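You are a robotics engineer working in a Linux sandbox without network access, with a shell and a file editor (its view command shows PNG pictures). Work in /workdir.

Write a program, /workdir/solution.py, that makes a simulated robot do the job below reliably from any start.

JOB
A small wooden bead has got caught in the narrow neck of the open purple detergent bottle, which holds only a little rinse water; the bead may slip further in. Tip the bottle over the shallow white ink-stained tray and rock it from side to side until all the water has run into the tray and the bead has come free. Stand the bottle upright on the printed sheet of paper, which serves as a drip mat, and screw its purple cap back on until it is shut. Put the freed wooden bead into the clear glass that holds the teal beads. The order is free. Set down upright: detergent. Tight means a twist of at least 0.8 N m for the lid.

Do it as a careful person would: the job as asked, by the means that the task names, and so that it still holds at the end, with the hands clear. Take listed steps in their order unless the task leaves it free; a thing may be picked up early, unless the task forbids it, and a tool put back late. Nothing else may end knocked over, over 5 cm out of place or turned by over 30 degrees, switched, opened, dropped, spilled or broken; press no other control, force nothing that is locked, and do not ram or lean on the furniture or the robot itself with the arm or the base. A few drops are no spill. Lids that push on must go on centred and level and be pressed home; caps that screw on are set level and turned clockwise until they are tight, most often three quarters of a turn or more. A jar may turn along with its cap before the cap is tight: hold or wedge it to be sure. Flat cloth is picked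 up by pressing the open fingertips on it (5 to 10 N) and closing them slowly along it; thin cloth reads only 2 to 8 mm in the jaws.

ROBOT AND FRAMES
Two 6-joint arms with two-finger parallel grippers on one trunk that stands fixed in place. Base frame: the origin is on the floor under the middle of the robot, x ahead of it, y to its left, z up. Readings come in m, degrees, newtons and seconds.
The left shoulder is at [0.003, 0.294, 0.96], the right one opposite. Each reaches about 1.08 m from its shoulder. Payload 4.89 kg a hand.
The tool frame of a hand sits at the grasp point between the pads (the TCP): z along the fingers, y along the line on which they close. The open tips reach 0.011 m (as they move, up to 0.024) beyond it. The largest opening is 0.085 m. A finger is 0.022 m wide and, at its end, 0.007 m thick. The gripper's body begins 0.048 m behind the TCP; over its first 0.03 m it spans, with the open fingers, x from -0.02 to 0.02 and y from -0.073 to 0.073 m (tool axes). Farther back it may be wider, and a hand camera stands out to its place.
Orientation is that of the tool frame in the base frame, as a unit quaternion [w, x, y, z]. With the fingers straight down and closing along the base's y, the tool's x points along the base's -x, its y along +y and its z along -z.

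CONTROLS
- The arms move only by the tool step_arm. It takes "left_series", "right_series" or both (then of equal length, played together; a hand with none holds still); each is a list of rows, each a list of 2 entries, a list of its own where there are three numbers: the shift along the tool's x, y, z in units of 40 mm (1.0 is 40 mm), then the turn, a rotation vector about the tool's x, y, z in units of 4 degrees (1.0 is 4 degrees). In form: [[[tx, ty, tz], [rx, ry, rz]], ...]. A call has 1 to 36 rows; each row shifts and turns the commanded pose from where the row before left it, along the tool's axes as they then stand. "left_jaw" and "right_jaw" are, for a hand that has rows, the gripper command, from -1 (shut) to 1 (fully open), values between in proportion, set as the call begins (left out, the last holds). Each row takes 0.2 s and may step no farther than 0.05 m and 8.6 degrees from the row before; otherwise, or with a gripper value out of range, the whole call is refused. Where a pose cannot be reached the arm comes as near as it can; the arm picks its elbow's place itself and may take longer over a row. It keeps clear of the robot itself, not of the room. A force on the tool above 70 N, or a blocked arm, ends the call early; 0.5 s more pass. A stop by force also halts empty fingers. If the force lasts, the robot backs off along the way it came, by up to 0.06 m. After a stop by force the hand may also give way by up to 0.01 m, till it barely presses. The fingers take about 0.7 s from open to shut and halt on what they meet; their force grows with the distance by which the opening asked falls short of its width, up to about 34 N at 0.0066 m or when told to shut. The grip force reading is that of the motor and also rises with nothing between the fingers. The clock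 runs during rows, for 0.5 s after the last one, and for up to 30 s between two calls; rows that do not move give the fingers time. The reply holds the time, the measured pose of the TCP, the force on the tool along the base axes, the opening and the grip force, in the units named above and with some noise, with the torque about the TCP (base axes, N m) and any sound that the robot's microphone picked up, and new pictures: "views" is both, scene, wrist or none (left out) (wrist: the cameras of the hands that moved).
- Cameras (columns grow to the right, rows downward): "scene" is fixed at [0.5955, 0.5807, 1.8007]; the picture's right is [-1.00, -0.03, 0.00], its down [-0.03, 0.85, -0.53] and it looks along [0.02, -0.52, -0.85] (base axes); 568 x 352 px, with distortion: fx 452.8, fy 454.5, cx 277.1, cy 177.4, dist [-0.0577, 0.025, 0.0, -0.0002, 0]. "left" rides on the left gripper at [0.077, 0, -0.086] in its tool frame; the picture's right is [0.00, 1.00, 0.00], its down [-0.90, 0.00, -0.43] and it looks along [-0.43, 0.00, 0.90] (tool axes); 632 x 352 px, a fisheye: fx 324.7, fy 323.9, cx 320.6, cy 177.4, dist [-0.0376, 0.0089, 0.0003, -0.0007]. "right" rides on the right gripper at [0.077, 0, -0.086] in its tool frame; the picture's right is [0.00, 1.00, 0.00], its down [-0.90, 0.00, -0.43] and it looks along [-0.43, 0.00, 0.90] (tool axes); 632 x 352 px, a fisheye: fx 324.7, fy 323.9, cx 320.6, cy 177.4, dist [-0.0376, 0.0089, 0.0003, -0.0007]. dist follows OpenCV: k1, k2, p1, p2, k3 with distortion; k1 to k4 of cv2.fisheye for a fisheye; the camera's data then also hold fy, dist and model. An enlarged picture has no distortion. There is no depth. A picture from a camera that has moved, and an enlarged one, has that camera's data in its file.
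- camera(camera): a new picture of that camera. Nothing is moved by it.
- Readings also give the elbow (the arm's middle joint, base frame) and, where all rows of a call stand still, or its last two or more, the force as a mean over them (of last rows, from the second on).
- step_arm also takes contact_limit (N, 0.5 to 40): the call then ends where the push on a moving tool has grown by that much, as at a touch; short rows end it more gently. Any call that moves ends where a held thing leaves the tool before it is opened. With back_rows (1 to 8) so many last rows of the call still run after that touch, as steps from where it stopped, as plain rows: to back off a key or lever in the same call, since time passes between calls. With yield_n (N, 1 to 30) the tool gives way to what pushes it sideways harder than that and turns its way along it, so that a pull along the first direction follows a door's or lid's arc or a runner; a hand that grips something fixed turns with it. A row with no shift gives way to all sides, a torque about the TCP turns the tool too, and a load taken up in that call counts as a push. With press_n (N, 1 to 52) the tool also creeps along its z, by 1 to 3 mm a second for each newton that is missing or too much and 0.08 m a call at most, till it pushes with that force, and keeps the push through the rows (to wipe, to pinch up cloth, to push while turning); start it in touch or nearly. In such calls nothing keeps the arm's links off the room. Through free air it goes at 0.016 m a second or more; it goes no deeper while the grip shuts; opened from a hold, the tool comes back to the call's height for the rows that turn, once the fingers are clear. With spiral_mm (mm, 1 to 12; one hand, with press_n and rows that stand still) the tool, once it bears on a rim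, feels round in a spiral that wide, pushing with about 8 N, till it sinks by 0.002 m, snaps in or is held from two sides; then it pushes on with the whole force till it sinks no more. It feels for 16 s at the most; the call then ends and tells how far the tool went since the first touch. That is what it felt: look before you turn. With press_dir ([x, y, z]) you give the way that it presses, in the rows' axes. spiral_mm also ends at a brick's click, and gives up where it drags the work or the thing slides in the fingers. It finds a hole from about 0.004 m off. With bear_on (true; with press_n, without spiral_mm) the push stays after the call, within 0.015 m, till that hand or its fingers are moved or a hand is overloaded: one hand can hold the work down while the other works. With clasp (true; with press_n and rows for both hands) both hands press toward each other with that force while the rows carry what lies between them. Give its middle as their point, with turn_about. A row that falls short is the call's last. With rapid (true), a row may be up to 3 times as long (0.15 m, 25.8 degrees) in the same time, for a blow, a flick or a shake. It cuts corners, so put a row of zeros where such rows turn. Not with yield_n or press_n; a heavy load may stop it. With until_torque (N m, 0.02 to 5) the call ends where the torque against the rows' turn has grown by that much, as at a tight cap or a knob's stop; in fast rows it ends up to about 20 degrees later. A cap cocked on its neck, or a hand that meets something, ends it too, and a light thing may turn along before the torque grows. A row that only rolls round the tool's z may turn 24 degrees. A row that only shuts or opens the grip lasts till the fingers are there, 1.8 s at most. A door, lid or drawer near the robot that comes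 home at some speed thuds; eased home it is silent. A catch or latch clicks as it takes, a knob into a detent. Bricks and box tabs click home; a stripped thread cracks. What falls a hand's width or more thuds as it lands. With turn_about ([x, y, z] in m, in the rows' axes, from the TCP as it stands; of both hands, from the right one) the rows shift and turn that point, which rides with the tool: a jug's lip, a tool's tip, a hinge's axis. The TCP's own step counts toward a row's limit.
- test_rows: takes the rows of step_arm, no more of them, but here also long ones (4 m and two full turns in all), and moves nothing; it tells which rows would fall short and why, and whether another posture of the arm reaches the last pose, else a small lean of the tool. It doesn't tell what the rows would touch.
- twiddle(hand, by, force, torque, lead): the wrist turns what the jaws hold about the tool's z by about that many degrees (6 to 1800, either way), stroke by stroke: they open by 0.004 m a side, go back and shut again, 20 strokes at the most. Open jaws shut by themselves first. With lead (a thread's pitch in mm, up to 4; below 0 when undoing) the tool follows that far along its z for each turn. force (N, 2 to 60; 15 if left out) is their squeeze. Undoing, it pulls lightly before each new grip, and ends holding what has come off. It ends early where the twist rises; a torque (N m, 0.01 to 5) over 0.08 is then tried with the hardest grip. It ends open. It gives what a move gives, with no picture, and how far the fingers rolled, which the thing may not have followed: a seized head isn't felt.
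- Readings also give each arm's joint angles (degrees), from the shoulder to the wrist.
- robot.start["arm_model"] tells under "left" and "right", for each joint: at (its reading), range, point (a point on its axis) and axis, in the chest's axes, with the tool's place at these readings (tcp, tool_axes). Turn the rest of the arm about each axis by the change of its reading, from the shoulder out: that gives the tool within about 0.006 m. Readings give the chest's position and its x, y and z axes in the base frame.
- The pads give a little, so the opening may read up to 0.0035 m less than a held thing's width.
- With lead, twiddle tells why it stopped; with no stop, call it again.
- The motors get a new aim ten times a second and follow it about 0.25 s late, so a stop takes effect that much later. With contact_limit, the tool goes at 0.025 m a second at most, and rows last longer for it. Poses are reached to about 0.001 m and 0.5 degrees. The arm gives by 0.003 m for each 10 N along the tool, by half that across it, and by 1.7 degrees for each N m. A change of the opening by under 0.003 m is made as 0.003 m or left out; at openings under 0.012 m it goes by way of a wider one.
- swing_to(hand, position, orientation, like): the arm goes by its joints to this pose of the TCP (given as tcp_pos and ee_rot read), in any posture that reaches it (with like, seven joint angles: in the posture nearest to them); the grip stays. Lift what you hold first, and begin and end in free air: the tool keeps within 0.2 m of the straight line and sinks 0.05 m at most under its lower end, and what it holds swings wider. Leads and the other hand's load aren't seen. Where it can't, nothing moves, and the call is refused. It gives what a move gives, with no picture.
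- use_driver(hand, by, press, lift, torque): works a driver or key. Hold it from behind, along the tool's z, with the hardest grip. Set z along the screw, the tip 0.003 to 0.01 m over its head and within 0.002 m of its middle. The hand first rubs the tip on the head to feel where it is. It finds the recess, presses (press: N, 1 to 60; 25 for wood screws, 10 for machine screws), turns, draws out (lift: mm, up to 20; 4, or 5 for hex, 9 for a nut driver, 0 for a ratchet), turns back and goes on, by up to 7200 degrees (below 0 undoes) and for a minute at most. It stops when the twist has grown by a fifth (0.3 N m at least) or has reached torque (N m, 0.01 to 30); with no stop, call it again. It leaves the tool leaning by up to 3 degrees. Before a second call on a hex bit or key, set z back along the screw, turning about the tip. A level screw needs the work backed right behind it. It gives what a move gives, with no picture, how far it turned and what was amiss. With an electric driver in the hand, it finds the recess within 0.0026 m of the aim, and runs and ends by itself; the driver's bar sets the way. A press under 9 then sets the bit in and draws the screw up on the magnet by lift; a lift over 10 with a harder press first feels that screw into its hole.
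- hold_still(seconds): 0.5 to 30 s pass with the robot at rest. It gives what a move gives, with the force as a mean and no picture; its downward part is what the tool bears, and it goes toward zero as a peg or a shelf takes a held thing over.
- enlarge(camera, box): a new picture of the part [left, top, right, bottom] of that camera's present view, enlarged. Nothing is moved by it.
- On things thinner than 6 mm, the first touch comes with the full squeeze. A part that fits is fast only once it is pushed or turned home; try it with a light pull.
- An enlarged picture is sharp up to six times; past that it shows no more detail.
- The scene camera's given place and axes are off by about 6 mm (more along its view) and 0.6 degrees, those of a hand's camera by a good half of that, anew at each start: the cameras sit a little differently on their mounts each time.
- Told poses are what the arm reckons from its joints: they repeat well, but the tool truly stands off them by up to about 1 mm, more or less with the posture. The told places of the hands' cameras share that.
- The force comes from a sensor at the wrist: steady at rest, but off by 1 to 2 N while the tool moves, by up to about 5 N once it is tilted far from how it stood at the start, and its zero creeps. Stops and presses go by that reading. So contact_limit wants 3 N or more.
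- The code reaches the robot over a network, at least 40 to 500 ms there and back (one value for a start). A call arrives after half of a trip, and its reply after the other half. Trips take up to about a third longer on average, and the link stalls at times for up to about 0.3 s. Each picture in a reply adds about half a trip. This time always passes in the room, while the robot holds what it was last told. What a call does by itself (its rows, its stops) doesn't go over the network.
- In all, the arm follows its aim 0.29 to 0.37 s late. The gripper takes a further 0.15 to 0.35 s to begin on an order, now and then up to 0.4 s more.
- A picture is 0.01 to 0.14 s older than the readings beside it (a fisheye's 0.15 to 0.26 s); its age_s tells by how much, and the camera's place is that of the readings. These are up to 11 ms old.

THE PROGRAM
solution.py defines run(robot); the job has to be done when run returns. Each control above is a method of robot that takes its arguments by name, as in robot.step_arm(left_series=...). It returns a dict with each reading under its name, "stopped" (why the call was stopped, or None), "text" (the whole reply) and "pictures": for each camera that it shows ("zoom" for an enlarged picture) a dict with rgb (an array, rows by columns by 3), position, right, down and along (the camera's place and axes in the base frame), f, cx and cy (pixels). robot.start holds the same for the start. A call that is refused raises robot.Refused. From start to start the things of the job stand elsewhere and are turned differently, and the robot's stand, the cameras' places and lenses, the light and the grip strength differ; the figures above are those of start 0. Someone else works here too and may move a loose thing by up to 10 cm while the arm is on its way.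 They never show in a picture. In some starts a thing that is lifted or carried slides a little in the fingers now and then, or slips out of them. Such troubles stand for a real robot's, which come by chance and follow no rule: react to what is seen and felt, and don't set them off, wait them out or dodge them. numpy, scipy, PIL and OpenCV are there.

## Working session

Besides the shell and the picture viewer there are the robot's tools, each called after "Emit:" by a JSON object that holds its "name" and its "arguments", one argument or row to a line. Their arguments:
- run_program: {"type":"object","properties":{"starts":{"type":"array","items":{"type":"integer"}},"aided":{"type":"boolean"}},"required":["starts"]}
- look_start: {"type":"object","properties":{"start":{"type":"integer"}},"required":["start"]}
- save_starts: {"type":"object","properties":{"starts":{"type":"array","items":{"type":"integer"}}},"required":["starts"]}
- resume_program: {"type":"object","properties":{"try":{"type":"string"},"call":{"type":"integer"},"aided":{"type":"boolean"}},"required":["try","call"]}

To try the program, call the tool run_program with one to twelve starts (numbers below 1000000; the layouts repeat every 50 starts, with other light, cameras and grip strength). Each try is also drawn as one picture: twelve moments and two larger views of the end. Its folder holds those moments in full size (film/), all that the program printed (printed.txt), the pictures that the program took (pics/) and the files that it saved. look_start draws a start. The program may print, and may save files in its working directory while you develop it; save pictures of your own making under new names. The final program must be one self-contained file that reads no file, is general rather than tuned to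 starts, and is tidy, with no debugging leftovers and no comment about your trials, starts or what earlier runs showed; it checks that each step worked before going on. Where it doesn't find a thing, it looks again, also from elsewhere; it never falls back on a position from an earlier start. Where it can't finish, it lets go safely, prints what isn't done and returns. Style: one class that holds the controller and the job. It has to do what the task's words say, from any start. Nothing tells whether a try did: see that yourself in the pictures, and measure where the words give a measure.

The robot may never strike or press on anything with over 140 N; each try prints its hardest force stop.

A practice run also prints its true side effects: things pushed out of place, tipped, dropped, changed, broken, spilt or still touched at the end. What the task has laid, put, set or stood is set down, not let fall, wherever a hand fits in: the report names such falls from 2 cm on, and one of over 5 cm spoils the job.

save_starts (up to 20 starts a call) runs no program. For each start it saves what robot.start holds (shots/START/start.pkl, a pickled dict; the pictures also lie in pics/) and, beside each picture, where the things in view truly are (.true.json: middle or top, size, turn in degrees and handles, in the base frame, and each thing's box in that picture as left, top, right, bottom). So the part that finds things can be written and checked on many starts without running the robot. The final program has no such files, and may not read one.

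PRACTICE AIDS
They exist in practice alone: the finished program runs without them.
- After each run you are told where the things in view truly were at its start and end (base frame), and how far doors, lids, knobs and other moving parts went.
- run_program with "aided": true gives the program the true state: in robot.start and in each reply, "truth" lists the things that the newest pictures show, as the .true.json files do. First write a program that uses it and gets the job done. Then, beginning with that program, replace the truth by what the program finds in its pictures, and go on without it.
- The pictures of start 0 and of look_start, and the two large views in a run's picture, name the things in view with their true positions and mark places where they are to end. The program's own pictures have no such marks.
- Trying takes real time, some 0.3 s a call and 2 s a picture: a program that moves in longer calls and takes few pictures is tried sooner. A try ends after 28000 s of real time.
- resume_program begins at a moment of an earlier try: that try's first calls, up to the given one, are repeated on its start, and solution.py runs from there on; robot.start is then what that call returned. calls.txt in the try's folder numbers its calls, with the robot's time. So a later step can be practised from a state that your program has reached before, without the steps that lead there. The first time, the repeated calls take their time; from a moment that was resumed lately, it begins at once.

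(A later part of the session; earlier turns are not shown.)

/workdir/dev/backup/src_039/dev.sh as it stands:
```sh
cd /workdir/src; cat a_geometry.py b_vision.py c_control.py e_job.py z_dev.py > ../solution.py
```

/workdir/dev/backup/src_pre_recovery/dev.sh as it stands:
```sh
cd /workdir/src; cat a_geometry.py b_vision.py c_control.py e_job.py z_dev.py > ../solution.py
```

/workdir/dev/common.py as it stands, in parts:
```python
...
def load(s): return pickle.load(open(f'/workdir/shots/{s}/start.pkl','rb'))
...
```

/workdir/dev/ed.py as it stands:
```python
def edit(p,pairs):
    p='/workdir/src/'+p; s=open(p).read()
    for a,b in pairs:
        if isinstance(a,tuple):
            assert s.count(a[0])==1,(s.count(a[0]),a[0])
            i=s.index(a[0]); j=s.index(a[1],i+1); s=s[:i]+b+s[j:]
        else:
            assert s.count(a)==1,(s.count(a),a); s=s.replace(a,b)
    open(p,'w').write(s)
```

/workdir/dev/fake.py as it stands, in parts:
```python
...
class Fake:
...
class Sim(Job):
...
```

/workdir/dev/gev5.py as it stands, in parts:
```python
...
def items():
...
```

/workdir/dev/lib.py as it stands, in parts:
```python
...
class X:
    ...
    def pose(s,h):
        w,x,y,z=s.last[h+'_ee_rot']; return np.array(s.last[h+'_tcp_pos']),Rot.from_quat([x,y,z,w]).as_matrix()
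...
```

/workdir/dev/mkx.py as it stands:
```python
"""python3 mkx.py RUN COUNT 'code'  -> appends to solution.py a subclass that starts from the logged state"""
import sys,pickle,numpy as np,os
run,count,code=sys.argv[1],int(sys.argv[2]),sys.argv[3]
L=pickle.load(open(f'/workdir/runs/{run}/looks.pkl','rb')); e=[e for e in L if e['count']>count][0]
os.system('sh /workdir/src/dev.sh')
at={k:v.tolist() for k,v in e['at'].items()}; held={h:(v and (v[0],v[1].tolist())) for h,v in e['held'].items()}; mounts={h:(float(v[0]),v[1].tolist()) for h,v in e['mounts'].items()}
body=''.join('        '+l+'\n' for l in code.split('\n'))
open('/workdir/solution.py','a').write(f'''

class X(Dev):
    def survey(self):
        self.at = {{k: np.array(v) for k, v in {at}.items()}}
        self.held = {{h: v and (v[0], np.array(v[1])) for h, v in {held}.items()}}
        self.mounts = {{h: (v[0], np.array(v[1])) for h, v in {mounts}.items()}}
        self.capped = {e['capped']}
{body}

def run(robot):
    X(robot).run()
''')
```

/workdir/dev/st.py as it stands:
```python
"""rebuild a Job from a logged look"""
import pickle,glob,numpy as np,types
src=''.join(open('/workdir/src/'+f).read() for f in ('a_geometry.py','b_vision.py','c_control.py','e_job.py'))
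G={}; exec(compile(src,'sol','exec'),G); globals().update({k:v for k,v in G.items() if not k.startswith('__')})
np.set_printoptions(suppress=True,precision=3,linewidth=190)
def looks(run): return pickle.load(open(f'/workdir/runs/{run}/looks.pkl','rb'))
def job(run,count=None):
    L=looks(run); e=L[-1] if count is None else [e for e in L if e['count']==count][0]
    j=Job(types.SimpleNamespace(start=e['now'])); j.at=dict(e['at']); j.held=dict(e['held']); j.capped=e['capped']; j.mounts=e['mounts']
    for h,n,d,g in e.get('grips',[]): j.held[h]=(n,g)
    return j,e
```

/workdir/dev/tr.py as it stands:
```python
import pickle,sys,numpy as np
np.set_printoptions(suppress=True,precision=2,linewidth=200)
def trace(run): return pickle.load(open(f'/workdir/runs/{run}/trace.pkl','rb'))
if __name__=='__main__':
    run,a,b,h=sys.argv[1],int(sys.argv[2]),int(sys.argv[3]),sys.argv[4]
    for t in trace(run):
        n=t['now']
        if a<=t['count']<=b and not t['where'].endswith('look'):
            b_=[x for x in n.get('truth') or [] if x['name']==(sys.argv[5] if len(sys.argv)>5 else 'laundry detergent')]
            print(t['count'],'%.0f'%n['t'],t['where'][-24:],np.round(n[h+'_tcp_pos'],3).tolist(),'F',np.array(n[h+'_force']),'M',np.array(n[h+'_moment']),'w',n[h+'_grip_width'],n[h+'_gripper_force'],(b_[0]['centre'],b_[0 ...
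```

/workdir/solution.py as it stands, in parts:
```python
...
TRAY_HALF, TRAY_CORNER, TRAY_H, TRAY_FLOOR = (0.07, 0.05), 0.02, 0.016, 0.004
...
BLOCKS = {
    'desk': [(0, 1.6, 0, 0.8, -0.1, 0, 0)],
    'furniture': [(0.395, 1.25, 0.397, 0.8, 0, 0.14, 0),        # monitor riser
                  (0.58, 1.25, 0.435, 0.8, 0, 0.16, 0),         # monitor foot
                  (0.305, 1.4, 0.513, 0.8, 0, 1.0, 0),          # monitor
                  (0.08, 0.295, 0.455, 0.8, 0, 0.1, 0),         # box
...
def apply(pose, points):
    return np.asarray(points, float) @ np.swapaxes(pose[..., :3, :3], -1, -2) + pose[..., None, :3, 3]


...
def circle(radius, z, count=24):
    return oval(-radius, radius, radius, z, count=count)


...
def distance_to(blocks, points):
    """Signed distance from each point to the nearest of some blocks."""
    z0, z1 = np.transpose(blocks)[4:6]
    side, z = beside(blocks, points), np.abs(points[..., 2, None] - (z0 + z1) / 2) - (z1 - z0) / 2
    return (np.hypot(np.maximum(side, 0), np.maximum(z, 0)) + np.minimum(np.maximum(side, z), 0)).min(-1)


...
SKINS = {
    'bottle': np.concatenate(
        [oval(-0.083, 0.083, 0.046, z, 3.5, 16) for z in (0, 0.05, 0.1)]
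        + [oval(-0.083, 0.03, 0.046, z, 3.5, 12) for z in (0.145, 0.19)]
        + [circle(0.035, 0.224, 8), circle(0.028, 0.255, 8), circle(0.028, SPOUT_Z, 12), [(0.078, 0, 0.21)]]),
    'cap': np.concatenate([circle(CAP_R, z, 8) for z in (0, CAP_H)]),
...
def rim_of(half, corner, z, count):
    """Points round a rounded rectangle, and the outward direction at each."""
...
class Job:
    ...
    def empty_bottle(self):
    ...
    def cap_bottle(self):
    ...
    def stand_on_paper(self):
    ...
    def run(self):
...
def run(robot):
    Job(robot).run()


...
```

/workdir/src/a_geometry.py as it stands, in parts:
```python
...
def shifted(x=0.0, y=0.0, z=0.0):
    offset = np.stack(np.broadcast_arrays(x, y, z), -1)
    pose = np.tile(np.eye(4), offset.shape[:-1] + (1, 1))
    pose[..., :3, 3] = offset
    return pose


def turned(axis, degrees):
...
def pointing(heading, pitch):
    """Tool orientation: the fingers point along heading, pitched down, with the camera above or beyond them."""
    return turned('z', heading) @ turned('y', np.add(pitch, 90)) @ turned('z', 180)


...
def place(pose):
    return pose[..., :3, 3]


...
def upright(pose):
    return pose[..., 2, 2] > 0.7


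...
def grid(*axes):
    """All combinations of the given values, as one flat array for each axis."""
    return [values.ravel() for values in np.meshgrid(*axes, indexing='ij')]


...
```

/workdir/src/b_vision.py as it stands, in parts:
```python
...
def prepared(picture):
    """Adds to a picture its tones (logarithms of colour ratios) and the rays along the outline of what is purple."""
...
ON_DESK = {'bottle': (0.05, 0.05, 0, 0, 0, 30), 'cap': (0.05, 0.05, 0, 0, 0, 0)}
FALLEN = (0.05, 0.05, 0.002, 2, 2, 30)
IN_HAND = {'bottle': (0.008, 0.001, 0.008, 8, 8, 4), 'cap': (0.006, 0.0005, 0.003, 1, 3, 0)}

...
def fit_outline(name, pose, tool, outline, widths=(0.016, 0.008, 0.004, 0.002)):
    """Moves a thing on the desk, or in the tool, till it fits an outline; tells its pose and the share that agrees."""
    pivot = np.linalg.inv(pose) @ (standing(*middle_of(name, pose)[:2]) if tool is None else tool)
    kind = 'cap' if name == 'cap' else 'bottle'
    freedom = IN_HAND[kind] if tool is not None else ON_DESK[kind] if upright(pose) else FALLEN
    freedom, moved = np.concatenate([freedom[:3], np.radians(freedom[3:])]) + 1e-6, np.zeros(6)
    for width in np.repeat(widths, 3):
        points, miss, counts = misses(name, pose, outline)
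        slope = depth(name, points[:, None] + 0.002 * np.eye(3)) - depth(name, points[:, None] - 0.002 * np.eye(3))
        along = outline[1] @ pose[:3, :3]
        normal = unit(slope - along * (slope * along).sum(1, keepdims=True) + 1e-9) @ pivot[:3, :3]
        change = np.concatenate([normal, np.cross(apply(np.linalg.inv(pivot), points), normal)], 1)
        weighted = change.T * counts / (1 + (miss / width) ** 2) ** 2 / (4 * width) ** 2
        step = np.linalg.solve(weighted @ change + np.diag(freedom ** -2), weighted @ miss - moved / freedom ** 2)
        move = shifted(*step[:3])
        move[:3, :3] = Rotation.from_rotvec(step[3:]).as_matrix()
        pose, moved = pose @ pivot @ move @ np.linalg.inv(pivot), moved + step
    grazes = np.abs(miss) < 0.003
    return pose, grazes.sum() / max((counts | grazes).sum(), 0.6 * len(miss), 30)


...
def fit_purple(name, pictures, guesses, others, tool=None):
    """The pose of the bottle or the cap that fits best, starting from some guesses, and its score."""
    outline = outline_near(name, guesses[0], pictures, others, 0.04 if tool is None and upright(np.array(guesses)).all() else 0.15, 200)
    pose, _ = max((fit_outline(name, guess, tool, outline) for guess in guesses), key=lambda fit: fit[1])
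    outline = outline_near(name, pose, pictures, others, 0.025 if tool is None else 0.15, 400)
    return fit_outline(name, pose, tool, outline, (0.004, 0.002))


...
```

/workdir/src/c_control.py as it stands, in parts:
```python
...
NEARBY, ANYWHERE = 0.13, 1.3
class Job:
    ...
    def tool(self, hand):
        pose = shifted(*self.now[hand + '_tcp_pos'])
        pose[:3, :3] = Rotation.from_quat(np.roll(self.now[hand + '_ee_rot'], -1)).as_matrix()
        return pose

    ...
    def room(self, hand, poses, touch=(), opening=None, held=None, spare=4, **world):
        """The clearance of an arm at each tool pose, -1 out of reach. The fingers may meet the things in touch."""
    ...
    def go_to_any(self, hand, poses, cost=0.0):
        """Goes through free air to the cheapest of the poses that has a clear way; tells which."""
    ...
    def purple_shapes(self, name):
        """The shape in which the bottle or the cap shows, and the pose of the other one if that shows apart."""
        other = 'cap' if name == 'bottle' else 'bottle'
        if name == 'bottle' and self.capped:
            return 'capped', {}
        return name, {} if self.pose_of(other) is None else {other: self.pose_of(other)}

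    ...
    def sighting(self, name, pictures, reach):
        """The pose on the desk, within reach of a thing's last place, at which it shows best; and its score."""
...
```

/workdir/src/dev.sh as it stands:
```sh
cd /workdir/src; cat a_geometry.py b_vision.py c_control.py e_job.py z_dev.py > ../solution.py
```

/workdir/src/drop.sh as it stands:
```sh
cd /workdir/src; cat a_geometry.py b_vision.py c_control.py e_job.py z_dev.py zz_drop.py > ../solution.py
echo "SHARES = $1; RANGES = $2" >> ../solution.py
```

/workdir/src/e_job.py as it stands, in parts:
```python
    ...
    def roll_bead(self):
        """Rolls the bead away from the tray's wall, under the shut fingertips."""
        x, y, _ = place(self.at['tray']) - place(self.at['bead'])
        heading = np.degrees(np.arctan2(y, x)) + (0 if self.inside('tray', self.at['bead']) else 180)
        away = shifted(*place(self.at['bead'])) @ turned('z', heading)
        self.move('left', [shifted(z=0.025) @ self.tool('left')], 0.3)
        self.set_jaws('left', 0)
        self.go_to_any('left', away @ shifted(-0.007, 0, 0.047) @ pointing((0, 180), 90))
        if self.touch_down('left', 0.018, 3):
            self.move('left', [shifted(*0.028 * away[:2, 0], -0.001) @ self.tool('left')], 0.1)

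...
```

View /workdir/runs/047_start82/film.png

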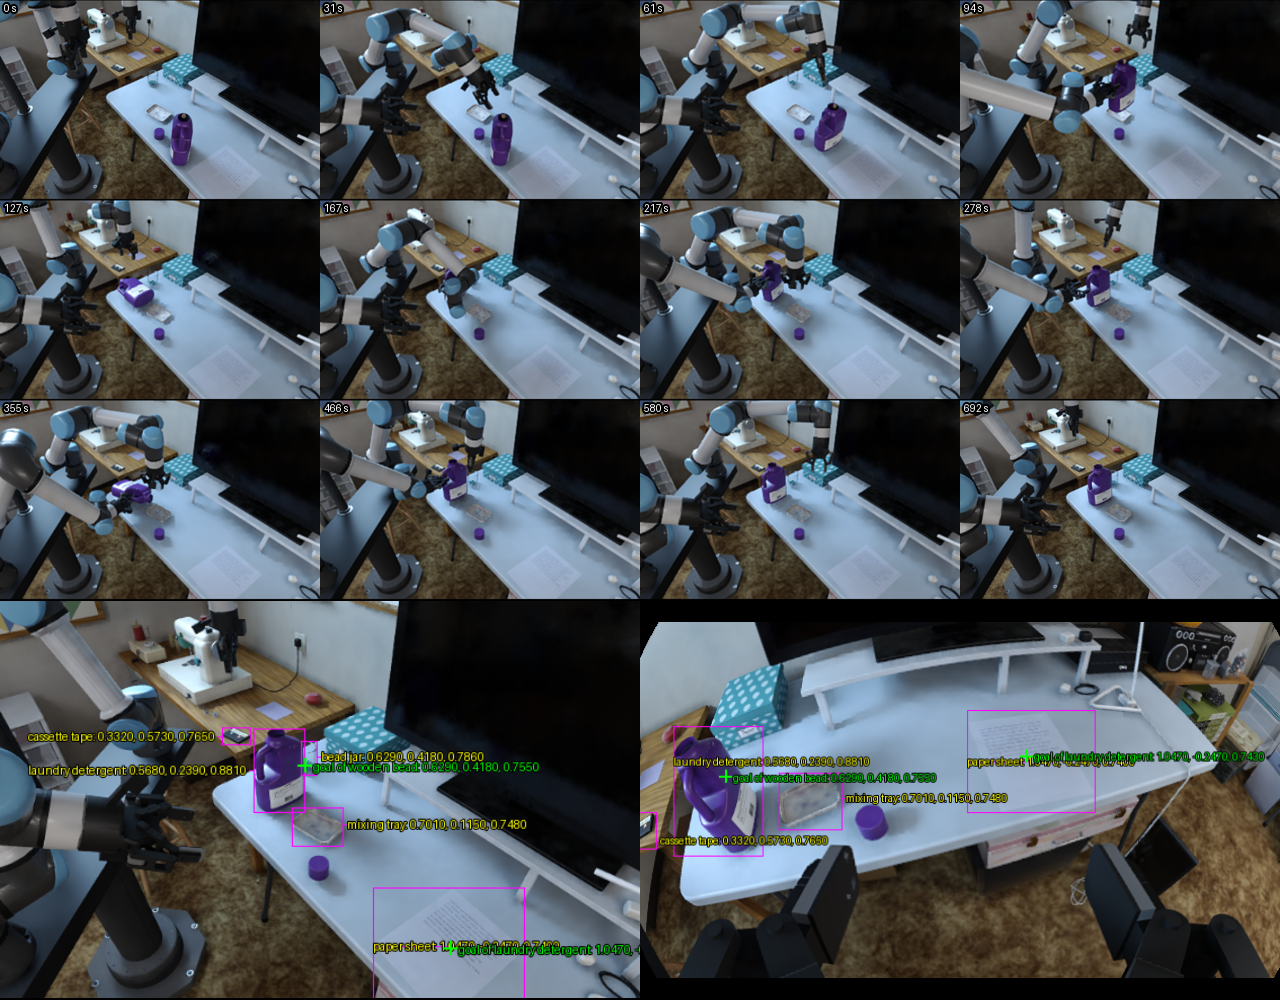

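```bash
cd /workdir/dev; python3 - <<'E'
import pickle,cv2,numpy as np
L=pickle.load(open('/workdir/runs/047_start87/looks.pkl','rb'))
ims=[]
for l in L:
    if l['count'] in (52,54,58,60,66,70):
        p=l['shots']['left']; print(l['count'],l['true'].get('bottle'))
        ims.append(p['rgb'][...,::-1])
cv2.imwrite('/tmp/v.png',np.vstack([np.hstack(ims[i:i+2]) for i in range(0,len(ims),2)]))
E
python3 - <<'E'
import sys; sys.path.insert(0,'/workdir/dev')
from tr import trace
import numpy as np
for t in trace('047_start87'):
    if 50<=t['count']<=72 and 'left_tcp_pos' in t['now']: print(t['count'],t['where'][-50:],np.round(t['now']['left_tcp_pos'],3).tolist(),t['now']['left_grip_width'],np.round(t['now']['right_tcp_pos'],3).tolist(),t['now']['right_grip_width'])
E
```

```text
52 {'name': 'laundry detergent', 'centre': [0.625, 0.382, 0.805], 'size': [0.165, 0.092, 0.283], 'yaw': -1.0, 'tilt': 82, 'foot_top_z': [0.735, 0.875], 'handles': [[0.692, 0.36, 0.812]]}
54 {'name': 'laundry detergent', 'centre': [0.625, 0.382, 0.805], 'size': [0.165, 0.092, 0.283], 'yaw': -1.0, 'tilt': 82, 'foot_top_z': [0.735, 0.875], 'handles': [[0.692, 0.36, 0.812]]}
58 {'name': 'laundry detergent', 'centre': [0.625, 0.382, 0.805], 'size': [0.165, 0.092, 0.283], 'yaw': -1.0, 'tilt': 82, 'foot_top_z': [0.735, 0.875], 'handles': [[0.692, 0.36, 0.812]]}
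60 {'name': 'laundry detergent', 'centre': [0.625, 0.382, 0.805], 'size': [0.165, 0.092, 0.283], 'yaw': -1.0, 'tilt': 82, 'foot_top_z': [0.735, 0.875], 'handles': [[0.692, 0.36, 0.812]]}
66 {'name': 'laundry detergent', 'centre': [0.625, 0.382, 0.805], 'size': [0.165, 0.092, 0.283], 'yaw': -1.0, 'tilt': 82, 'foot_top_z': [0.735, 0.875], 'handles': [[0.692, 0.36, 0.812]]}
70 {'name': 'laundry detergent', 'centre': [0.625, 0.382, 0.805], 'size': [0.165, 0.092, 0.283], 'yaw': -1.0, 'tilt': 82, 'foot_top_z': [0.735, 0.875], 'handles': [[0.692, 0.36, 0.812]]}
50 clear_hands/clear_hands/park/go_to_any [0.42, 0.36, 1.15] 0.0851 [0.554, -0.35, 1.168] 0.0847
51 stand_up/search/view/go_to_any [0.499, 0.432, 1.127] 0.0851 [0.554, -0.35, 1.168] 0.0847
53 stand_up/search/view/go_to_any [0.615, 0.386, 1.046] 0.0851 [0.554, -0.35, 1.168] 0.0847
55 turn_bottle/transfer/park/go_to_any [0.614, 0.387, 1.046] 0.0851 [0.55, -0.35, 1.17] 0.0847
56 stand_up/turn_bottle/transfer/reach_for/set_jaws [0.614, 0.387, 1.046] 0.0464 [0.55, -0.35, 1.17] 0.0847
57 turn_bottle/transfer/reach_for/go_to_any [0.508, 0.357, 0.863] 0.0464 [0.55, -0.35, 1.17] 0.0847
59 stand_up/search/view/go_to_any [0.509, 0.407, 1.07] 0.0464 [0.55, -0.35, 1.17] 0.0847
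61 turn_bottle/transfer/park/go_to_any [0.509, 0.407, 1.07] 0.0464 [0.549, -0.35, 1.17] 0.0847
62 turn_bottle/transfer/park/go_to_any [0.42, 0.36, 1.15] 0.0464 [0.549, -0.35, 1.17] 0.0847
63 turn_bottle/transfer/park/go_to_any [0.42, 0.36, 1.15] 0.0464 [0.55, -0.35, 1.17] 0.0847
64 stand_up/turn_bottle/transfer/reach_for/set_jaws [0.42, 0.36, 1.15] 0.0851 [0.55, -0.35, 1.17] 0.0847
65 turn_bottle/transfer/reach_for/go_to_any [0.673, 0.216, 0.856] 0.0851 [0.55, -0.35, 1.17] 0.0847
67 stand_up/search/view/go_to_any [0.668, 0.421, 1.034] 0.0851 [0.55, -0.35, 1.17] 0.0847
69 stand_up/search/view/go_to_any [0.679, 0.332, 1.035] 0.0851 [0.55, -0.35, 1.17] 0.0847
71 turn_bottle/transfer/park/go_to_any [0.679, 0.332, 1.035] 0.0851 [0.55, -0.35, 1.17] 0.0847
72 turn_bottle/transfer/park/go_to_any [0.42, 0.362, 1.15] 0.0851 [0.55, -0.35, 1.17] 0.0847
```

View /tmp/v.png

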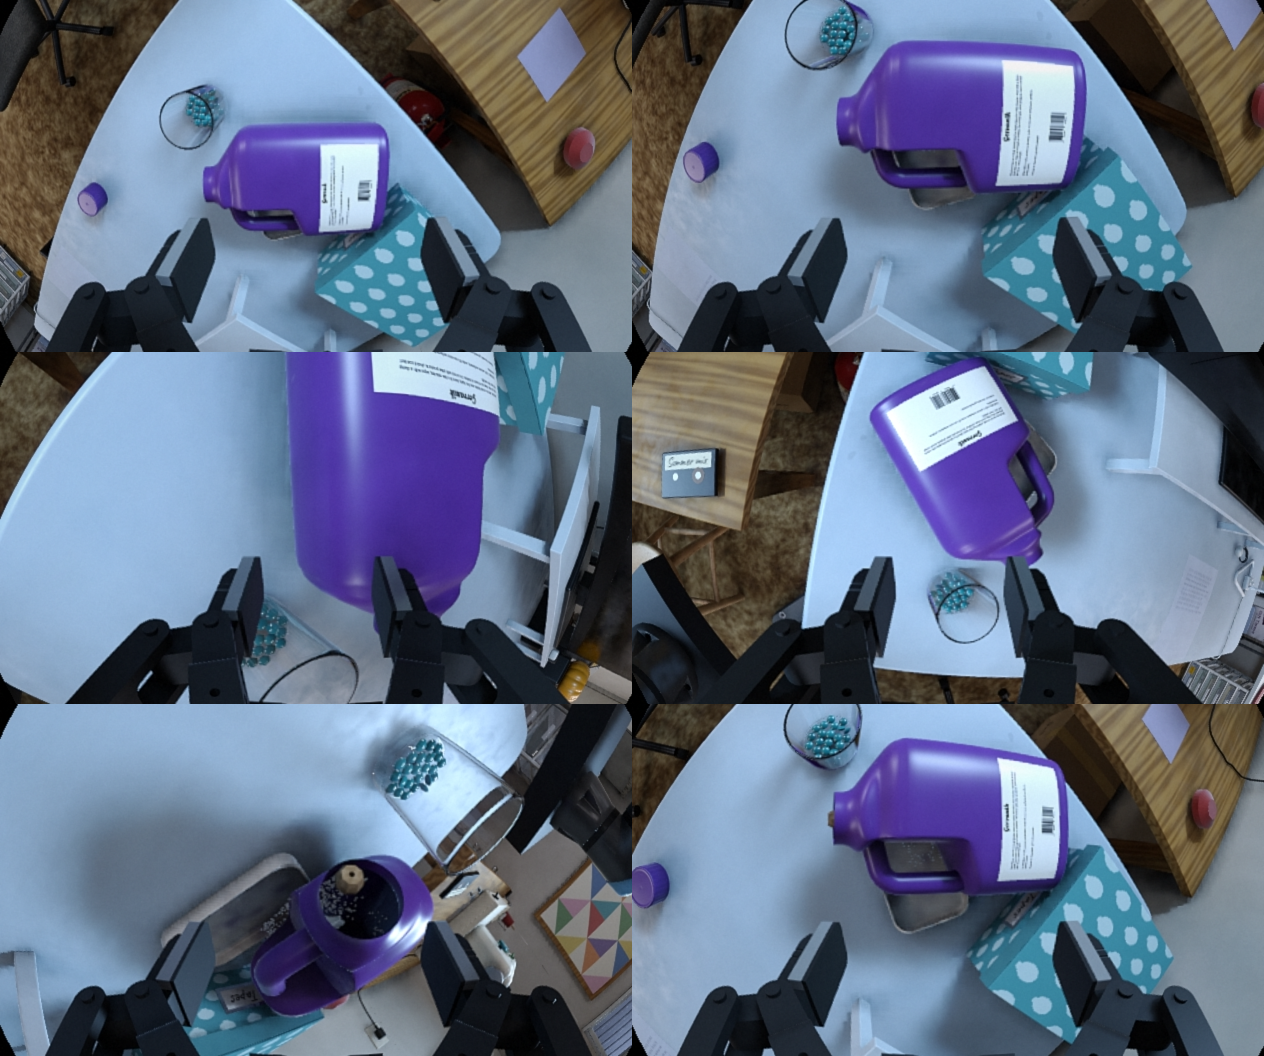

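```bash
cd /workdir/dev; cat > lie.py <<'E'
"""fit of a lying bottle on logged looks"""
import sys,time
from st import *
import st
cases=[]
for r in sorted(glob.glob('/workdir/runs/0[34]*')):
    try: L=pickle.load(open(r+'/looks.pkl','rb'))
    except Exception: continue
    n=0
    for e in L:
        b=e['true'].get('bottle')
        if b and b.get('tilt',0)>60 and not any(h and h[0]=='bottle' for h in e['held'].values()) and any(s[0]=='bottle' for s in e.get('sightings',[])) and 'handles' in b:
            n+=1
            if n<=(10 if '87' in r else 3): cases.append((r[-12:],e))
def pics(e):
    j=Job(types.SimpleNamespace(start=e['now'])); out=[]
    for h,p in e['shots'].items():
        p=prepared(p); out.append(dict(p,position=place(j.tool(h))+e['mounts'][h][1]@p['axes']))
    j.at=dict(e['at']); j.capped=e['capped']; j.fallen={'bottle'}; j.held=dict(e['held'])
    return j,out
if __name__=='__main__':
    part=int(sys.argv[1]); exec(sys.argv[2],G) if len(sys.argv)>2 else None
    for r,e in cases[part::2]:
        j,P=pics(e); t=time.time(); pose,score=j.sighting('bottle',P,NEARBY); b=e['true']['bottle']
        if pose is None: print(r,e['count'],'none'); continue
        d=(place(pose@shifted(z=.1415))-b['centre'])*1000; h=(place(pose@shifted(.07,0,.163))-b['handles'][0])*1000
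        print(r,e['count'],'tilt',b['tilt'],'z',b['centre'][2],'score %.2f'%score,'mid',d.round(),'handle',round(np.linalg.norm(h)),'t %.1f'%(time.time()-t))
E
export OMP_NUM_THREADS=1 OPENBLAS_NUM_THREADS=1
two(){ python3 lie.py 0 "$1" > /tmp/a.txt & python3 lie.py 1 "$1" > /tmp/b.txt; wait; sort /tmp/a.txt /tmp/b.txt; }
two "pass" > /tmp/l0.txt; two "FALLEN=(0.05,0.05,0.02,10,10,30)" > /tmp/l1.txt; paste <(cut -c1-90 /tmp/l0.txt | sed 's/ t .*//') <(sed 's/.*score/score/' /tmp/l1.txt)
```

```text
/030_start35 69 tilt 90 z 0.786 score 0.79 mid [ 2.  2. -0.] handle 2	score 0.82 mid [ 2.  1. -2.] handle 3 t 2.5
/030_start35 71 tilt 90 z 0.786 score 0.80 mid [ 2. -1. -0.] handle 2	score 0.80 mid [ 2. -1. -1.] handle 4 t 2.3
/030_start35 73 tilt 90 z 0.786 score 0.65 mid [ 2. -0. -0.] handle 1	score 0.66 mid [ 3.  0. -2.] handle 2 t 2.2
/030_start39 72 tilt 90 z 0.786 score 0.73 mid [-1. -6. -0.] handle 9	score 0.73 mid [-1. -6. -3.] handle 9 t 2.2
/030_start39 74 tilt 90 z 0.786 score 0.75 mid [ 0. -5. -1.] handle 8	score 0.79 mid [-0. -6. -5.] handle 10 t 2.6
/030_start39 77 none	/030_start39 77 none
/031_start35 6 tilt 90 z 0.786 score 0.80 mid [ 1.  4. -0.] handle 4	score 0.81 mid [ 1.  4. -1.] handle 6 t 2.3Traceback (most recent call last):
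  File "/workdir/dev/lie.py", line 24, in <module>
    j,P=pics(e); t=time.time(); pose,score=j.sighting('bottle',P,NEARBY); b=e['true']['bottle']
                                           ~~~~~~~~~~^^^^^^^^^^^^^^^^^^^
  File "sol", line 802, in sighting
KeyError: 'desk'
Traceback (most recent call last):
  File "/workdir/dev/lie.py", line 24, in <module>
    j,P=pics(e); t=time.time(); pose,score=j.sighting('bottle',P,NEARBY); b=e['true']['bottle']
                                           ~~~~~~~~~~^^^^^^^^^^^^^^^^^^^
  File "sol", line 802, in sighting
KeyError: 'desk'
Traceback (most recent call last):
  File "/workdir/dev/lie.py", line 24, in <module>
    j,P=pics(e); t=time.time(); pose,score=j.sighting('bottle',P,NEARBY); b=e['true']['bottle']
                                           ~~~~~~~~~~^^^^^^^^^^^^^^^^^^^
  File "sol", line 802, in sighting
KeyError: 'desk'
Traceback (most recent call last):
  File "/workdir/dev/lie.py", line 24, in <module>
    j,P=pics(e); t=time.time(); pose,score=j.sighting('bottle',P,NEARBY); b=e['true']['bottle']
                                           ~~~~~~~~~~^^^^^^^^^^^^^^^^^^^
  File "sol", line 802, in sighting
KeyError: 'desk'
```

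```bash
cd /workdir/dev; sed -i "s/if b and b.get('tilt',0)>60/if b and 'desk' in e['at'] and b.get('tilt',0)>60/; s/(10 if '87' in r else 3)/(10 if '87' in r else 3 if '047' in r else 2)/" lie.py; cat > two.sh <<'E'
export OMP_NUM_THREADS=1 OPENBLAS_NUM_THREADS=1
python3 lie.py 0 "$1" > /tmp/a.txt & python3 lie.py 1 "$1" > /tmp/b.txt; wait; sort /tmp/a.txt /tmp/b.txt
E
sh two.sh "pass" > /tmp/l0.txt; sh two.sh "FALLEN=(0.05,0.05,0.02,10,10,30)" > /tmp/l1.txt; paste <(cut -c1-90 /tmp/l0.txt | sed 's/ t .*//') <(sed 's/.*score/score/' /tmp/l1.txt) | tail -n +8
```

```text
/032_start39 6 tilt 90 z 0.786 score 0.78 mid [2. 2. 1.] handle 0	score 0.79 mid [2. 2. 1.] handle 1 t 2.2
/033_start16 11 tilt 90 z 0.786 score 0.95 mid [ 0.  1. -1.] handle 2	score 0.97 mid [ 0.  1. -3.] handle 3 t 2.4
/033_start16 6 tilt 90 z 0.786 score 0.82 mid [-2.  4. -0.] handle 5	score 0.83 mid [-1.  4. -1.] handle 5 t 2.3
/034_start16 11 tilt 90 z 0.786 score 0.76 mid [0. 0. 1.] handle 2	score 0.76 mid [-4. -6.  5.] handle 10 t 2.5
/034_start16 6 tilt 90 z 0.786 score 0.81 mid [-2.  4. -0.] handle 5	score 0.83 mid [-1.  3. -1.] handle 6 t 2.1
/044_start50 46 tilt 90 z 0.823 score 0.69 mid [-2. -2. -1.] handle 10	score 0.77 mid [ 0. -2. -6.] handle 5 t 2.5
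/044_start50 48 tilt 90 z 0.823 score 0.63 mid [-2. -2. -1.] handle 9	score 0.78 mid [ 1. -1. -5.] handle 7 t 2.3
/047_start82 47 tilt 90 z 0.786 score 0.76 mid [-1.  1.  1.] handle 4	score 0.76 mid [-2.  0.  2.] handle 4 t 2.0
/047_start82 49 tilt 90 z 0.786 score 0.80 mid [-2.  1.  0.] handle 4	score 0.79 mid [-1.  1. -0.] handle 4 t 1.9
/047_start82 53 tilt 90 z 0.786 score 0.83 mid [-1.  3. -0.] handle 2	score 0.83 mid [-1.  3. -0.] handle 2 t 1.7
/047_start86 53 tilt 90 z 0.786 score 0.76 mid [-0. -3. -0.] handle 6	score 0.77 mid [-0. -3.  0.] handle 6 t 2.3
/047_start86 57 tilt 90 z 0.786 score 0.75 mid [-1.  0. -1.] handle 4	score 0.75 mid [-3. -1.  0.] handle 4 t 2.1
/047_start87 52 tilt 82 z 0.805 score 0.56 mid [  7. -12. -19.] handle 29	score 0.87 mid [-0. -3. -0.] handle 4 t 2.2
/047_start87 54 tilt 82 z 0.805 score 0.53 mid [  3.  -1. -19.] handle 137	score 0.90 mid [ 0. -5. -3.] handle 7 t 2.4
/047_start87 58 tilt 82 z 0.805 score 0.56 mid [-32.  20.  17.] handle 128	score 0.52 mid [-31.  19.  16.] handle 129 t 2.5
/047_start87 60 tilt 82 z 0.805 score 0.45 mid [  4.   2. -18.] handle 27	score 0.79 mid [-1. -2. -0.] handle 3 t 2.4
/047_start87 66 tilt 82 z 0.805 score 0.49 mid [ -1. 121. -19.] handle 227	score 0.64 mid [-4. 91. -9.] handle 194 t 2.5
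/047_start87 68 tilt 82 z 0.805 score 0.52 mid [  3.   1. -19.] handle 26	score 0.87 mid [-1. -3. -2.] handle 7 t 2.4
/047_start87 70 tilt 82 z 0.805 score 0.59 mid [  3.  -1. -18.] handle 26	score 0.80 mid [-1. -2. -0.] handle 3 t 2.5
/047_start87 76 tilt 82 z 0.805 score 0.29 mid [ 17. 122. -18.] handle 145	score 0.55 mid [-17. 100.  -5.] handle 207 t 2.6
/047_start87 78 tilt 82 z 0.805 score 0.55 mid [ -2.  -4. -18.] handle 142	score 0.85 mid [-1. -2. -1.] handle 5 t 2.3
/047_start87 82 tilt 82 z 0.805 score 0.58 mid [-32.   8.  18.] handle 128	score 0.56 mid [-35.  11.  19.] handle 135 t 2.5
041_start117 54 tilt 90 z 0.823 score 0.76 mid [-3.  1. -1.] handle 3	score 0.81 mid [ 1.  1. -6.] handle 5 t 2.2
041_start117 58 tilt 90 z 0.823 score 0.68 mid [ 2. -2. -0.] handle 6	score 0.72 mid [ 1. -0. -4.] handle 3 t 2.6
041_start124 70 tilt 90 z 0.787 score 0.75 mid [ 0. -2. -1.] handle 7	score 0.72 mid [-0. -1.  1.] handle 5 t 2.2
041_start124 72 tilt 90 z 0.787 score 0.78 mid [-1. -0. -1.] handle 7	score 0.78 mid [-1. -0. -1.] handle 5 t 2.4
043_start119 67 tilt 90 z 0.823 score 0.73 mid [-7. -3. -1.] handle 137	score 0.86 mid [-2. -4. -8.] handle 144 t 2.3
043_start119 69 tilt 90 z 0.823 score 0.74 mid [-6. -3. -1.] handle 137	score 0.84 mid [-4. -3. -8.] handle 145 t 2.3
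047_start151 69 tilt 90 z 0.823 score 0.84 mid [-1. -2. -0.] handle 5	score 0.87 mid [-0. -2. -2.] handle 5 t 1.9
047_start151 71 tilt 90 z 0.823 score 0.78 mid [-0. -2. -1.] handle 5	score 0.81 mid [-0. -1. -7.] handle 145 t 2.1
047_start151 75 tilt 90 z 0.823 score 0.56 mid [-4. -2. -0.] handle 3	score 0.65 mid [-1.  1.  2.] handle 6 t 1.9
```

```bash
cd /workdir/dev; cat > lie2.py <<'E'
from lie import *
part=int(sys.argv[1]); exec(sys.argv[2],G)
pairs=[(a,b) for a,b in zip(cases,cases[1:]) if a[0]==b[0] and np.allclose(a[1]['true']['bottle']['centre'],b[1]['true']['bottle']['centre'],atol=.003)]
for (r,e0),(_,e) in pairs[part::2]:
    j,P=pics(e); P=P+pics(e0)[1]; t=time.time(); pose,score=j.sighting('bottle',P,NEARBY); b=e['true']['bottle']
    d=(place(pose@shifted(z=.1415))-b['centre'])*1000; h=(place(pose@shifted(.07,0,.163))-b['handles'][0])*1000
    print(r,e0['count'],e['count'],'z',b['centre'][2],'score %.2f'%score,'mid',d.round(),'handle',round(np.linalg.norm(h)),'t %.1f'%(time.time()-t))
E
export OMP_NUM_THREADS=1 OPENBLAS_NUM_THREADS=1; A="FALLEN=(0.05,0.05,0.012,8,8,30)"; python3 lie2.py 0 "$A" > /tmp/a.txt & python3 lie2.py 1 "$A" > /tmp/b.txt; wait; sort /tmp/a.txt /tmp/b.txt
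```

```text
/030_start35 69 71 z 0.786 score 0.80 mid [ 2. -0. -2.] handle 2 t 4.4
/030_start39 72 74 z 0.786 score 0.75 mid [-0. -6. -2.] handle 8 t 4.5
/031_start35 6 11 z 0.786 score 0.79 mid [ 1.  3. -1.] handle 5 t 4.2
/032_start39 6 10 z 0.786 score 0.79 mid [2. 1. 2.] handle 5 t 3.9
/033_start16 6 11 z 0.786 score 0.88 mid [ 0.  1. -1.] handle 2 t 4.2
/034_start16 6 11 z 0.786 score 0.80 mid [-1.  3.  1.] handle 4 t 4.2
/044_start50 46 48 z 0.823 score 0.77 mid [ 0. -2. -5.] handle 5 t 4.5
/047_start82 47 49 z 0.786 score 0.77 mid [-1.  1.  1.] handle 4 t 4.1
/047_start82 49 53 z 0.786 score 0.80 mid [-1.  2.  0.] handle 3 t 3.9
/047_start86 53 57 z 0.786 score 0.72 mid [-1. -2. -0.] handle 4 t 4.1
/047_start87 52 54 z 0.805 score 0.83 mid [-0. -3. -2.] handle 4 t 4.2
/047_start87 54 58 z 0.805 score 0.77 mid [-0. -3. -1.] handle 3 t 4.0
/047_start87 58 60 z 0.805 score 0.76 mid [-1. -1. -0.] handle 2 t 4.1
/047_start87 60 66 z 0.805 score 0.74 mid [-1. -2. -1.] handle 5 t 4.2
/047_start87 66 68 z 0.805 score 0.60 mid [-1. -4. -2.] handle 10 t 4.4
/047_start87 68 70 z 0.805 score 0.81 mid [-1. -2. -1.] handle 4 t 4.1
/047_start87 70 76 z 0.805 score 0.57 mid [-1. -4. -7.] handle 14 t 4.4
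/047_start87 76 78 z 0.805 score 0.60 mid [-2. -4. -6.] handle 14 t 4.0
/047_start87 78 82 z 0.805 score 0.78 mid [-1. -2. -1.] handle 3 t 3.9
041_start117 54 58 z 0.823 score 0.77 mid [ 0.  1. -4.] handle 2 t 4.6
041_start124 70 72 z 0.787 score 0.74 mid [ 0. -1.  0.] handle 4 t 3.9
043_start119 67 69 z 0.823 score 0.84 mid [-3. -3. -8.] handle 144 t 4.3
047_start151 69 71 z 0.823 score 0.84 mid [ 0. -2. -3.] handle 4 t 3.9
047_start151 71 75 z 0.823 score 0.69 mid [ 0. -1.  1.] handle 5 t 3.8
```

```bash
cd /workdir/dev; cat > /tmp/t.py <<'E'
import sys; sys.path.insert(0,'/workdir/dev')
from lie import *
G['FALLEN']=(0.05,0.05,0.012,8,8,30)
C={e['count']:e for r,e in cases if '87' in r}
j,P=pics(C[54]); good,s=j.sighting('bottle',P,NEARBY); print(s)
for c in (58,66,76,82):
    j,P=pics(C[c]); j.at['bottle']=good; b=C[c]['true']['bottle']
    for nm,(pose,score) in (('own',fit_purple('bottle',P,[good],j.purple_shapes('bottle')[1])),('all',j.sighting('bottle',P,NEARBY))):
        print(c,nm,'%.2f'%score,((place(pose@shifted(z=.1415))-b['centre'])*1000).round(),round(1000*np.linalg.norm(place(pose@shifted(.07,0,.163))-b['handles'][0])))
E
python3 /tmp/t.py
```

```text
0.9387755102040817
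58 own 0.75 [-1. -1. -0.] 2
58 all 0.75 [-1. -1. -0.] 2
66 own 0.71 [ 1. -4.  1.] 8
66 all 0.71 [ 1. -4.  1.] 8
76 own 0.81 [-0. -2.  1.] 5
76 all 0.81 [-0. -2.  1.] 5
82 own 0.73 [-1. -1. -0.] 2
82 all 0.73 [-1. -1. -0.] 2
```

```bash
cd /workdir/dev; python3 - <<'E'
from ed import edit
edit('b_vision.py',[
("FALLEN = (0.05, 0.05, 0.002, 2, 2, 30)\n","FALLEN = {'bottle': (0.05, 0.05, 0.012, 8, 8, 30), 'cap': (0.05, 0.05, 0.002, 2, 2, 30)}\n"),
("    freedom = IN_HAND[kind] if tool is not None else ON_DESK[kind] if upright(pose) else FALLEN\n",
 "    freedom = (IN_HAND if tool is not None else ON_DESK if upright(pose) else FALLEN)[kind]\n"),
])
edit('e_job.py',[
("""        self.go_to_any('left', away @ shifted(-0.007, 0, 0.047) @ pointing((0, 180), 90))
""","""        across, pitch = grid(np.arange(0, 360, 30), (90, 70, 110))
        poses = away @ shifted(-0.007, 0, 0.023) @ pointing(across, pitch) @ shifted(z=-0.024)
        clear = self.room('left', poses) > 0.004
        self.go_to_any('left', poses[clear], (4 * np.abs(np.sin(np.radians(across))) + np.abs(pitch - 90) / 8)[clear])
"""),
])
E
python3 - <<'E'
from st import *
j,e=job('047_start86',147)
x,y,_=place(j.at['tray'])-place(j.at['bead']); away=shifted(*place(j.at['bead']))@turned('z',np.degrees(np.arctan2(y,x)))
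across, pitch = grid(np.arange(0, 360, 30), (90, 70, 110))
poses = away @ shifted(-0.007, 0, 0.023) @ pointing(across, pitch) @ shifted(z=-0.024)
print(j.room('left',poses,opening=0).reshape(12,3).T)
E
grep -n "" ../runs/047_start87/calls.txt | sed -n 44,54p | cut -c1-100; grep -n "" ../runs/047_start86/calls.txt | sed -n 139,143p | cut -c1-100
```

```text
[[ 0.001  0.006 -0.007 -0.     0.008 -0.008  0.001 -0.013 -0.013 -0.012  0.008 -0.008]
 [-0.014 -0.013 -0.039 -0.01  -0.016  0.001  0.022  0.013  0.016  0.013  0.017  0.006]
 [ 0.024  0.024  0.024  0.024  0.024  0.006 -0.014 -0.044 -0.046 -0.023 -0.016  0.001]]
44:44 125.3 s step_arm
45:45 127.3 s step_arm
46:46 130.1 s step_arm
47:47 133.5 s step_arm
48:48 135.9 s step_arm
49:49 142.2 s step_arm
50:50 149.2 s step_arm
51:51 151.5 s step_arm
52:52 151.9 s camera
53:53 156.1 s step_arm
54:54 156.4 s camera
139:139 398.8 s camera
140:140 405.1 s step_arm
141:141 411.0 s step_arm
142:142 411.4 s camera
143:143 414.4 s step_arm
```

```bash
cd /workdir/dev; python3 mkx.py 047_start87 50 "self.fallen = {'bottle'}
self.stand_up()"; tail -5 ../solution.py | cut -c1-100
```

```text
        self.stand_up()


def run(robot):
    X(robot).run()
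```

Emit:
{"name": "resume_program", "arguments": {
  "try": "047_start87",
  "call": 50,
  "aided": true
}}

```text
start 87: the program ran to its end; ended at 608 s after 154 calls; force stops 0; side effects: none; picture: runs/048_start87/film.png
truly, at the start (base frame, m): laundry detergent middle [0.82, -0.053, 0.881], turned 23.0 degrees; mixing tray middle [0.689, 0.367, 0.748], turned -163.0 degrees; paper sheet middle [1.011, -0.212, 0.74], its own corners [[0.835, -0.222, 0.74], [0.977, -0.385, 0.74], [1.187, -0.202, 0.74], [1.046, -0.039, 0.74]], 100% lying open; wooden bead middle [0.81, -0.057, 0.99], turned -67.0 degrees; bead jar middle [0.525, 0.26, 0.786], turned 104.0 degrees
truly, at the end (base frame, m): laundry detergent middle [1.005, -0.214, 0.882], turned -139.0 degrees; mixing tray middle [0.689, 0.367, 0.748], turned -163.0 degrees; paper sheet middle [1.01, -0.212, 0.74], its own corners [[0.834, -0.221, 0.74], [0.974, -0.385, 0.74], [1.186, -0.204, 0.74], [1.046, -0.04, 0.74]], 100% lying open; wooden bead middle [0.534, 0.276, 0.767], turned 154.0 degrees; bead jar middle [0.525, 0.258, 0.786], turned 105.0 degrees
```

```bash
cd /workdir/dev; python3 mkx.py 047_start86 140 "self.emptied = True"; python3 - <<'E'
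s=open('/workdir/solution.py').read()
s=s.replace("class X(Dev):\n","class X(Dev):\n    def empty_bottle(self): pass\n    def cap_bottle(self): pass\n    def stand_on_paper(self): pass\n")
open('/workdir/solution.py','w').write(s)
E
python3 -m py_compile ../solution.py && echo ok
```

```text
ok
```

Emit:
{"name": "resume_program", "arguments": {
  "try": "047_start86",
  "call": 140,
  "aided": true
}}

```text
start 86: the program ran to its end; ended at 501 s after 35 calls; force stops 0; side effects: none; picture: runs/049_start86/film.png
truly, at the start (base frame, m): laundry detergent middle [0.937, 0.032, 0.881], turned -119.0 degrees; mixing tray middle [0.724, 0.334, 0.748], turned 101.0 degrees; paper sheet middle [1.011, -0.212, 0.74], its own corners [[0.835, -0.222, 0.74], [0.977, -0.385, 0.74], [1.187, -0.202, 0.74], [1.046, -0.039, 0.74]], 100% lying open; wooden bead middle [0.942, 0.041, 0.99], turned 150.0 degrees; bead jar middle [0.357, 0.32, 0.786], turned -151.0 degrees
truly, at the end (base frame, m): laundry detergent middle [1.01, -0.208, 0.882], turned -140.0 degrees; mixing tray middle [0.724, 0.333, 0.748], turned 101.0 degrees; paper sheet middle [1.012, -0.212, 0.74], its own corners [[0.836, -0.221, 0.74], [0.977, -0.385, 0.74], [1.188, -0.202, 0.74], [1.047, -0.039, 0.74]], 100% lying open; wooden bead middle [0.366, 0.321, 0.767], turned -29.0 degrees; bead jar middle [0.357, 0.32, 0.786], turned -151.0 degrees
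truly, parts that move: paper suitcase lid turns from 0 (shut) to 100 (open) degrees: -0 at the start, -0 to -0 on the way, -0 at the end
```

```bash
cd /workdir/dev; cat > stress.py <<'E'
"""stand-in runs with one thing shifted by up to 10 cm and the bead anywhere in the tray"""
from fake import *
def setup(n):
    rng=np.random.default_rng(n); f=Fake(n%40,rng); name=rng.choice(['bottle','tray','glass','cap','paper'])
    foot={'bottle':SKINS['bottle'][:16],'cap':circle(.03,0),'glass':circle(.04,0),'tray':rim_of(TRAY_HALF,TRAY_CORNER,0,16)[0],'paper':rim_of((.1,.07),.005,0,16)[0]}
    for _ in range(200):
        a=rng.uniform(0,6.3); r=rng.uniform(.05,.1); P=shifted(r*np.cos(a),r*np.sin(a))@f.P[name]; pts=apply(P,foot[name])+(0,0,.005)
        d=apply(np.linalg.inv(f.desk),pts)
        if d[:,:2].min()>.01 and distance_to(BLOCKS['furniture'],d).min()>.01 and all(distance_to(BLOCKS[o],apply(np.linalg.inv(f.P[o]),pts)).min()>.015 for o in ('bottle','tray','glass','cap') if o!=name):
            f.P[name]=P; break
    x,y=rng.choice([-1,1],2)*(np.array([.055,.035]) if rng.random()<.5 else rng.uniform(0,1,2)*(.057,.037))
    f.P['bead']=f.P['tray']@shifted(x,y,.013)
    return f,name
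if __name__=='__main__':
  for n in range(int(sys.argv[1]),int(sys.argv[2])):
    f,name=setup(n); buf=io.StringIO(); j=Sim(f); t0=time.time()
    with contextlib.redirect_stdout(buf): j.run()
    L=buf.getvalue().strip().split('\n')
    print(n,'ok' if not L[0] else 'BAD' if L[-1].startswith('Not') else 'retry',name,'%.0f'%(time.time()-t0),sorted(set(L))[-2:] if L[0] else '',flush=True)
E
export OMP_NUM_THREADS=1 OPENBLAS_NUM_THREADS=1; nohup python3 stress.py 0 80 > /tmp/s1.txt 2>&1 &
cd /workdir/dev; export OMP_NUM_THREADS=1 OPENBLAS_NUM_THREADS=1; nohup python3 stress.py 80 160 > /tmp/s2.txt 2>&1 &
cd /workdir; sh src/drop.sh "[0.58, 0.25, 0.17]" "{'bottle': (0, 112), 'cap': (8, 27), 'bead': (1, 9)}"; python3 -m py_compile solution.py && echo built
```

```text
built
```

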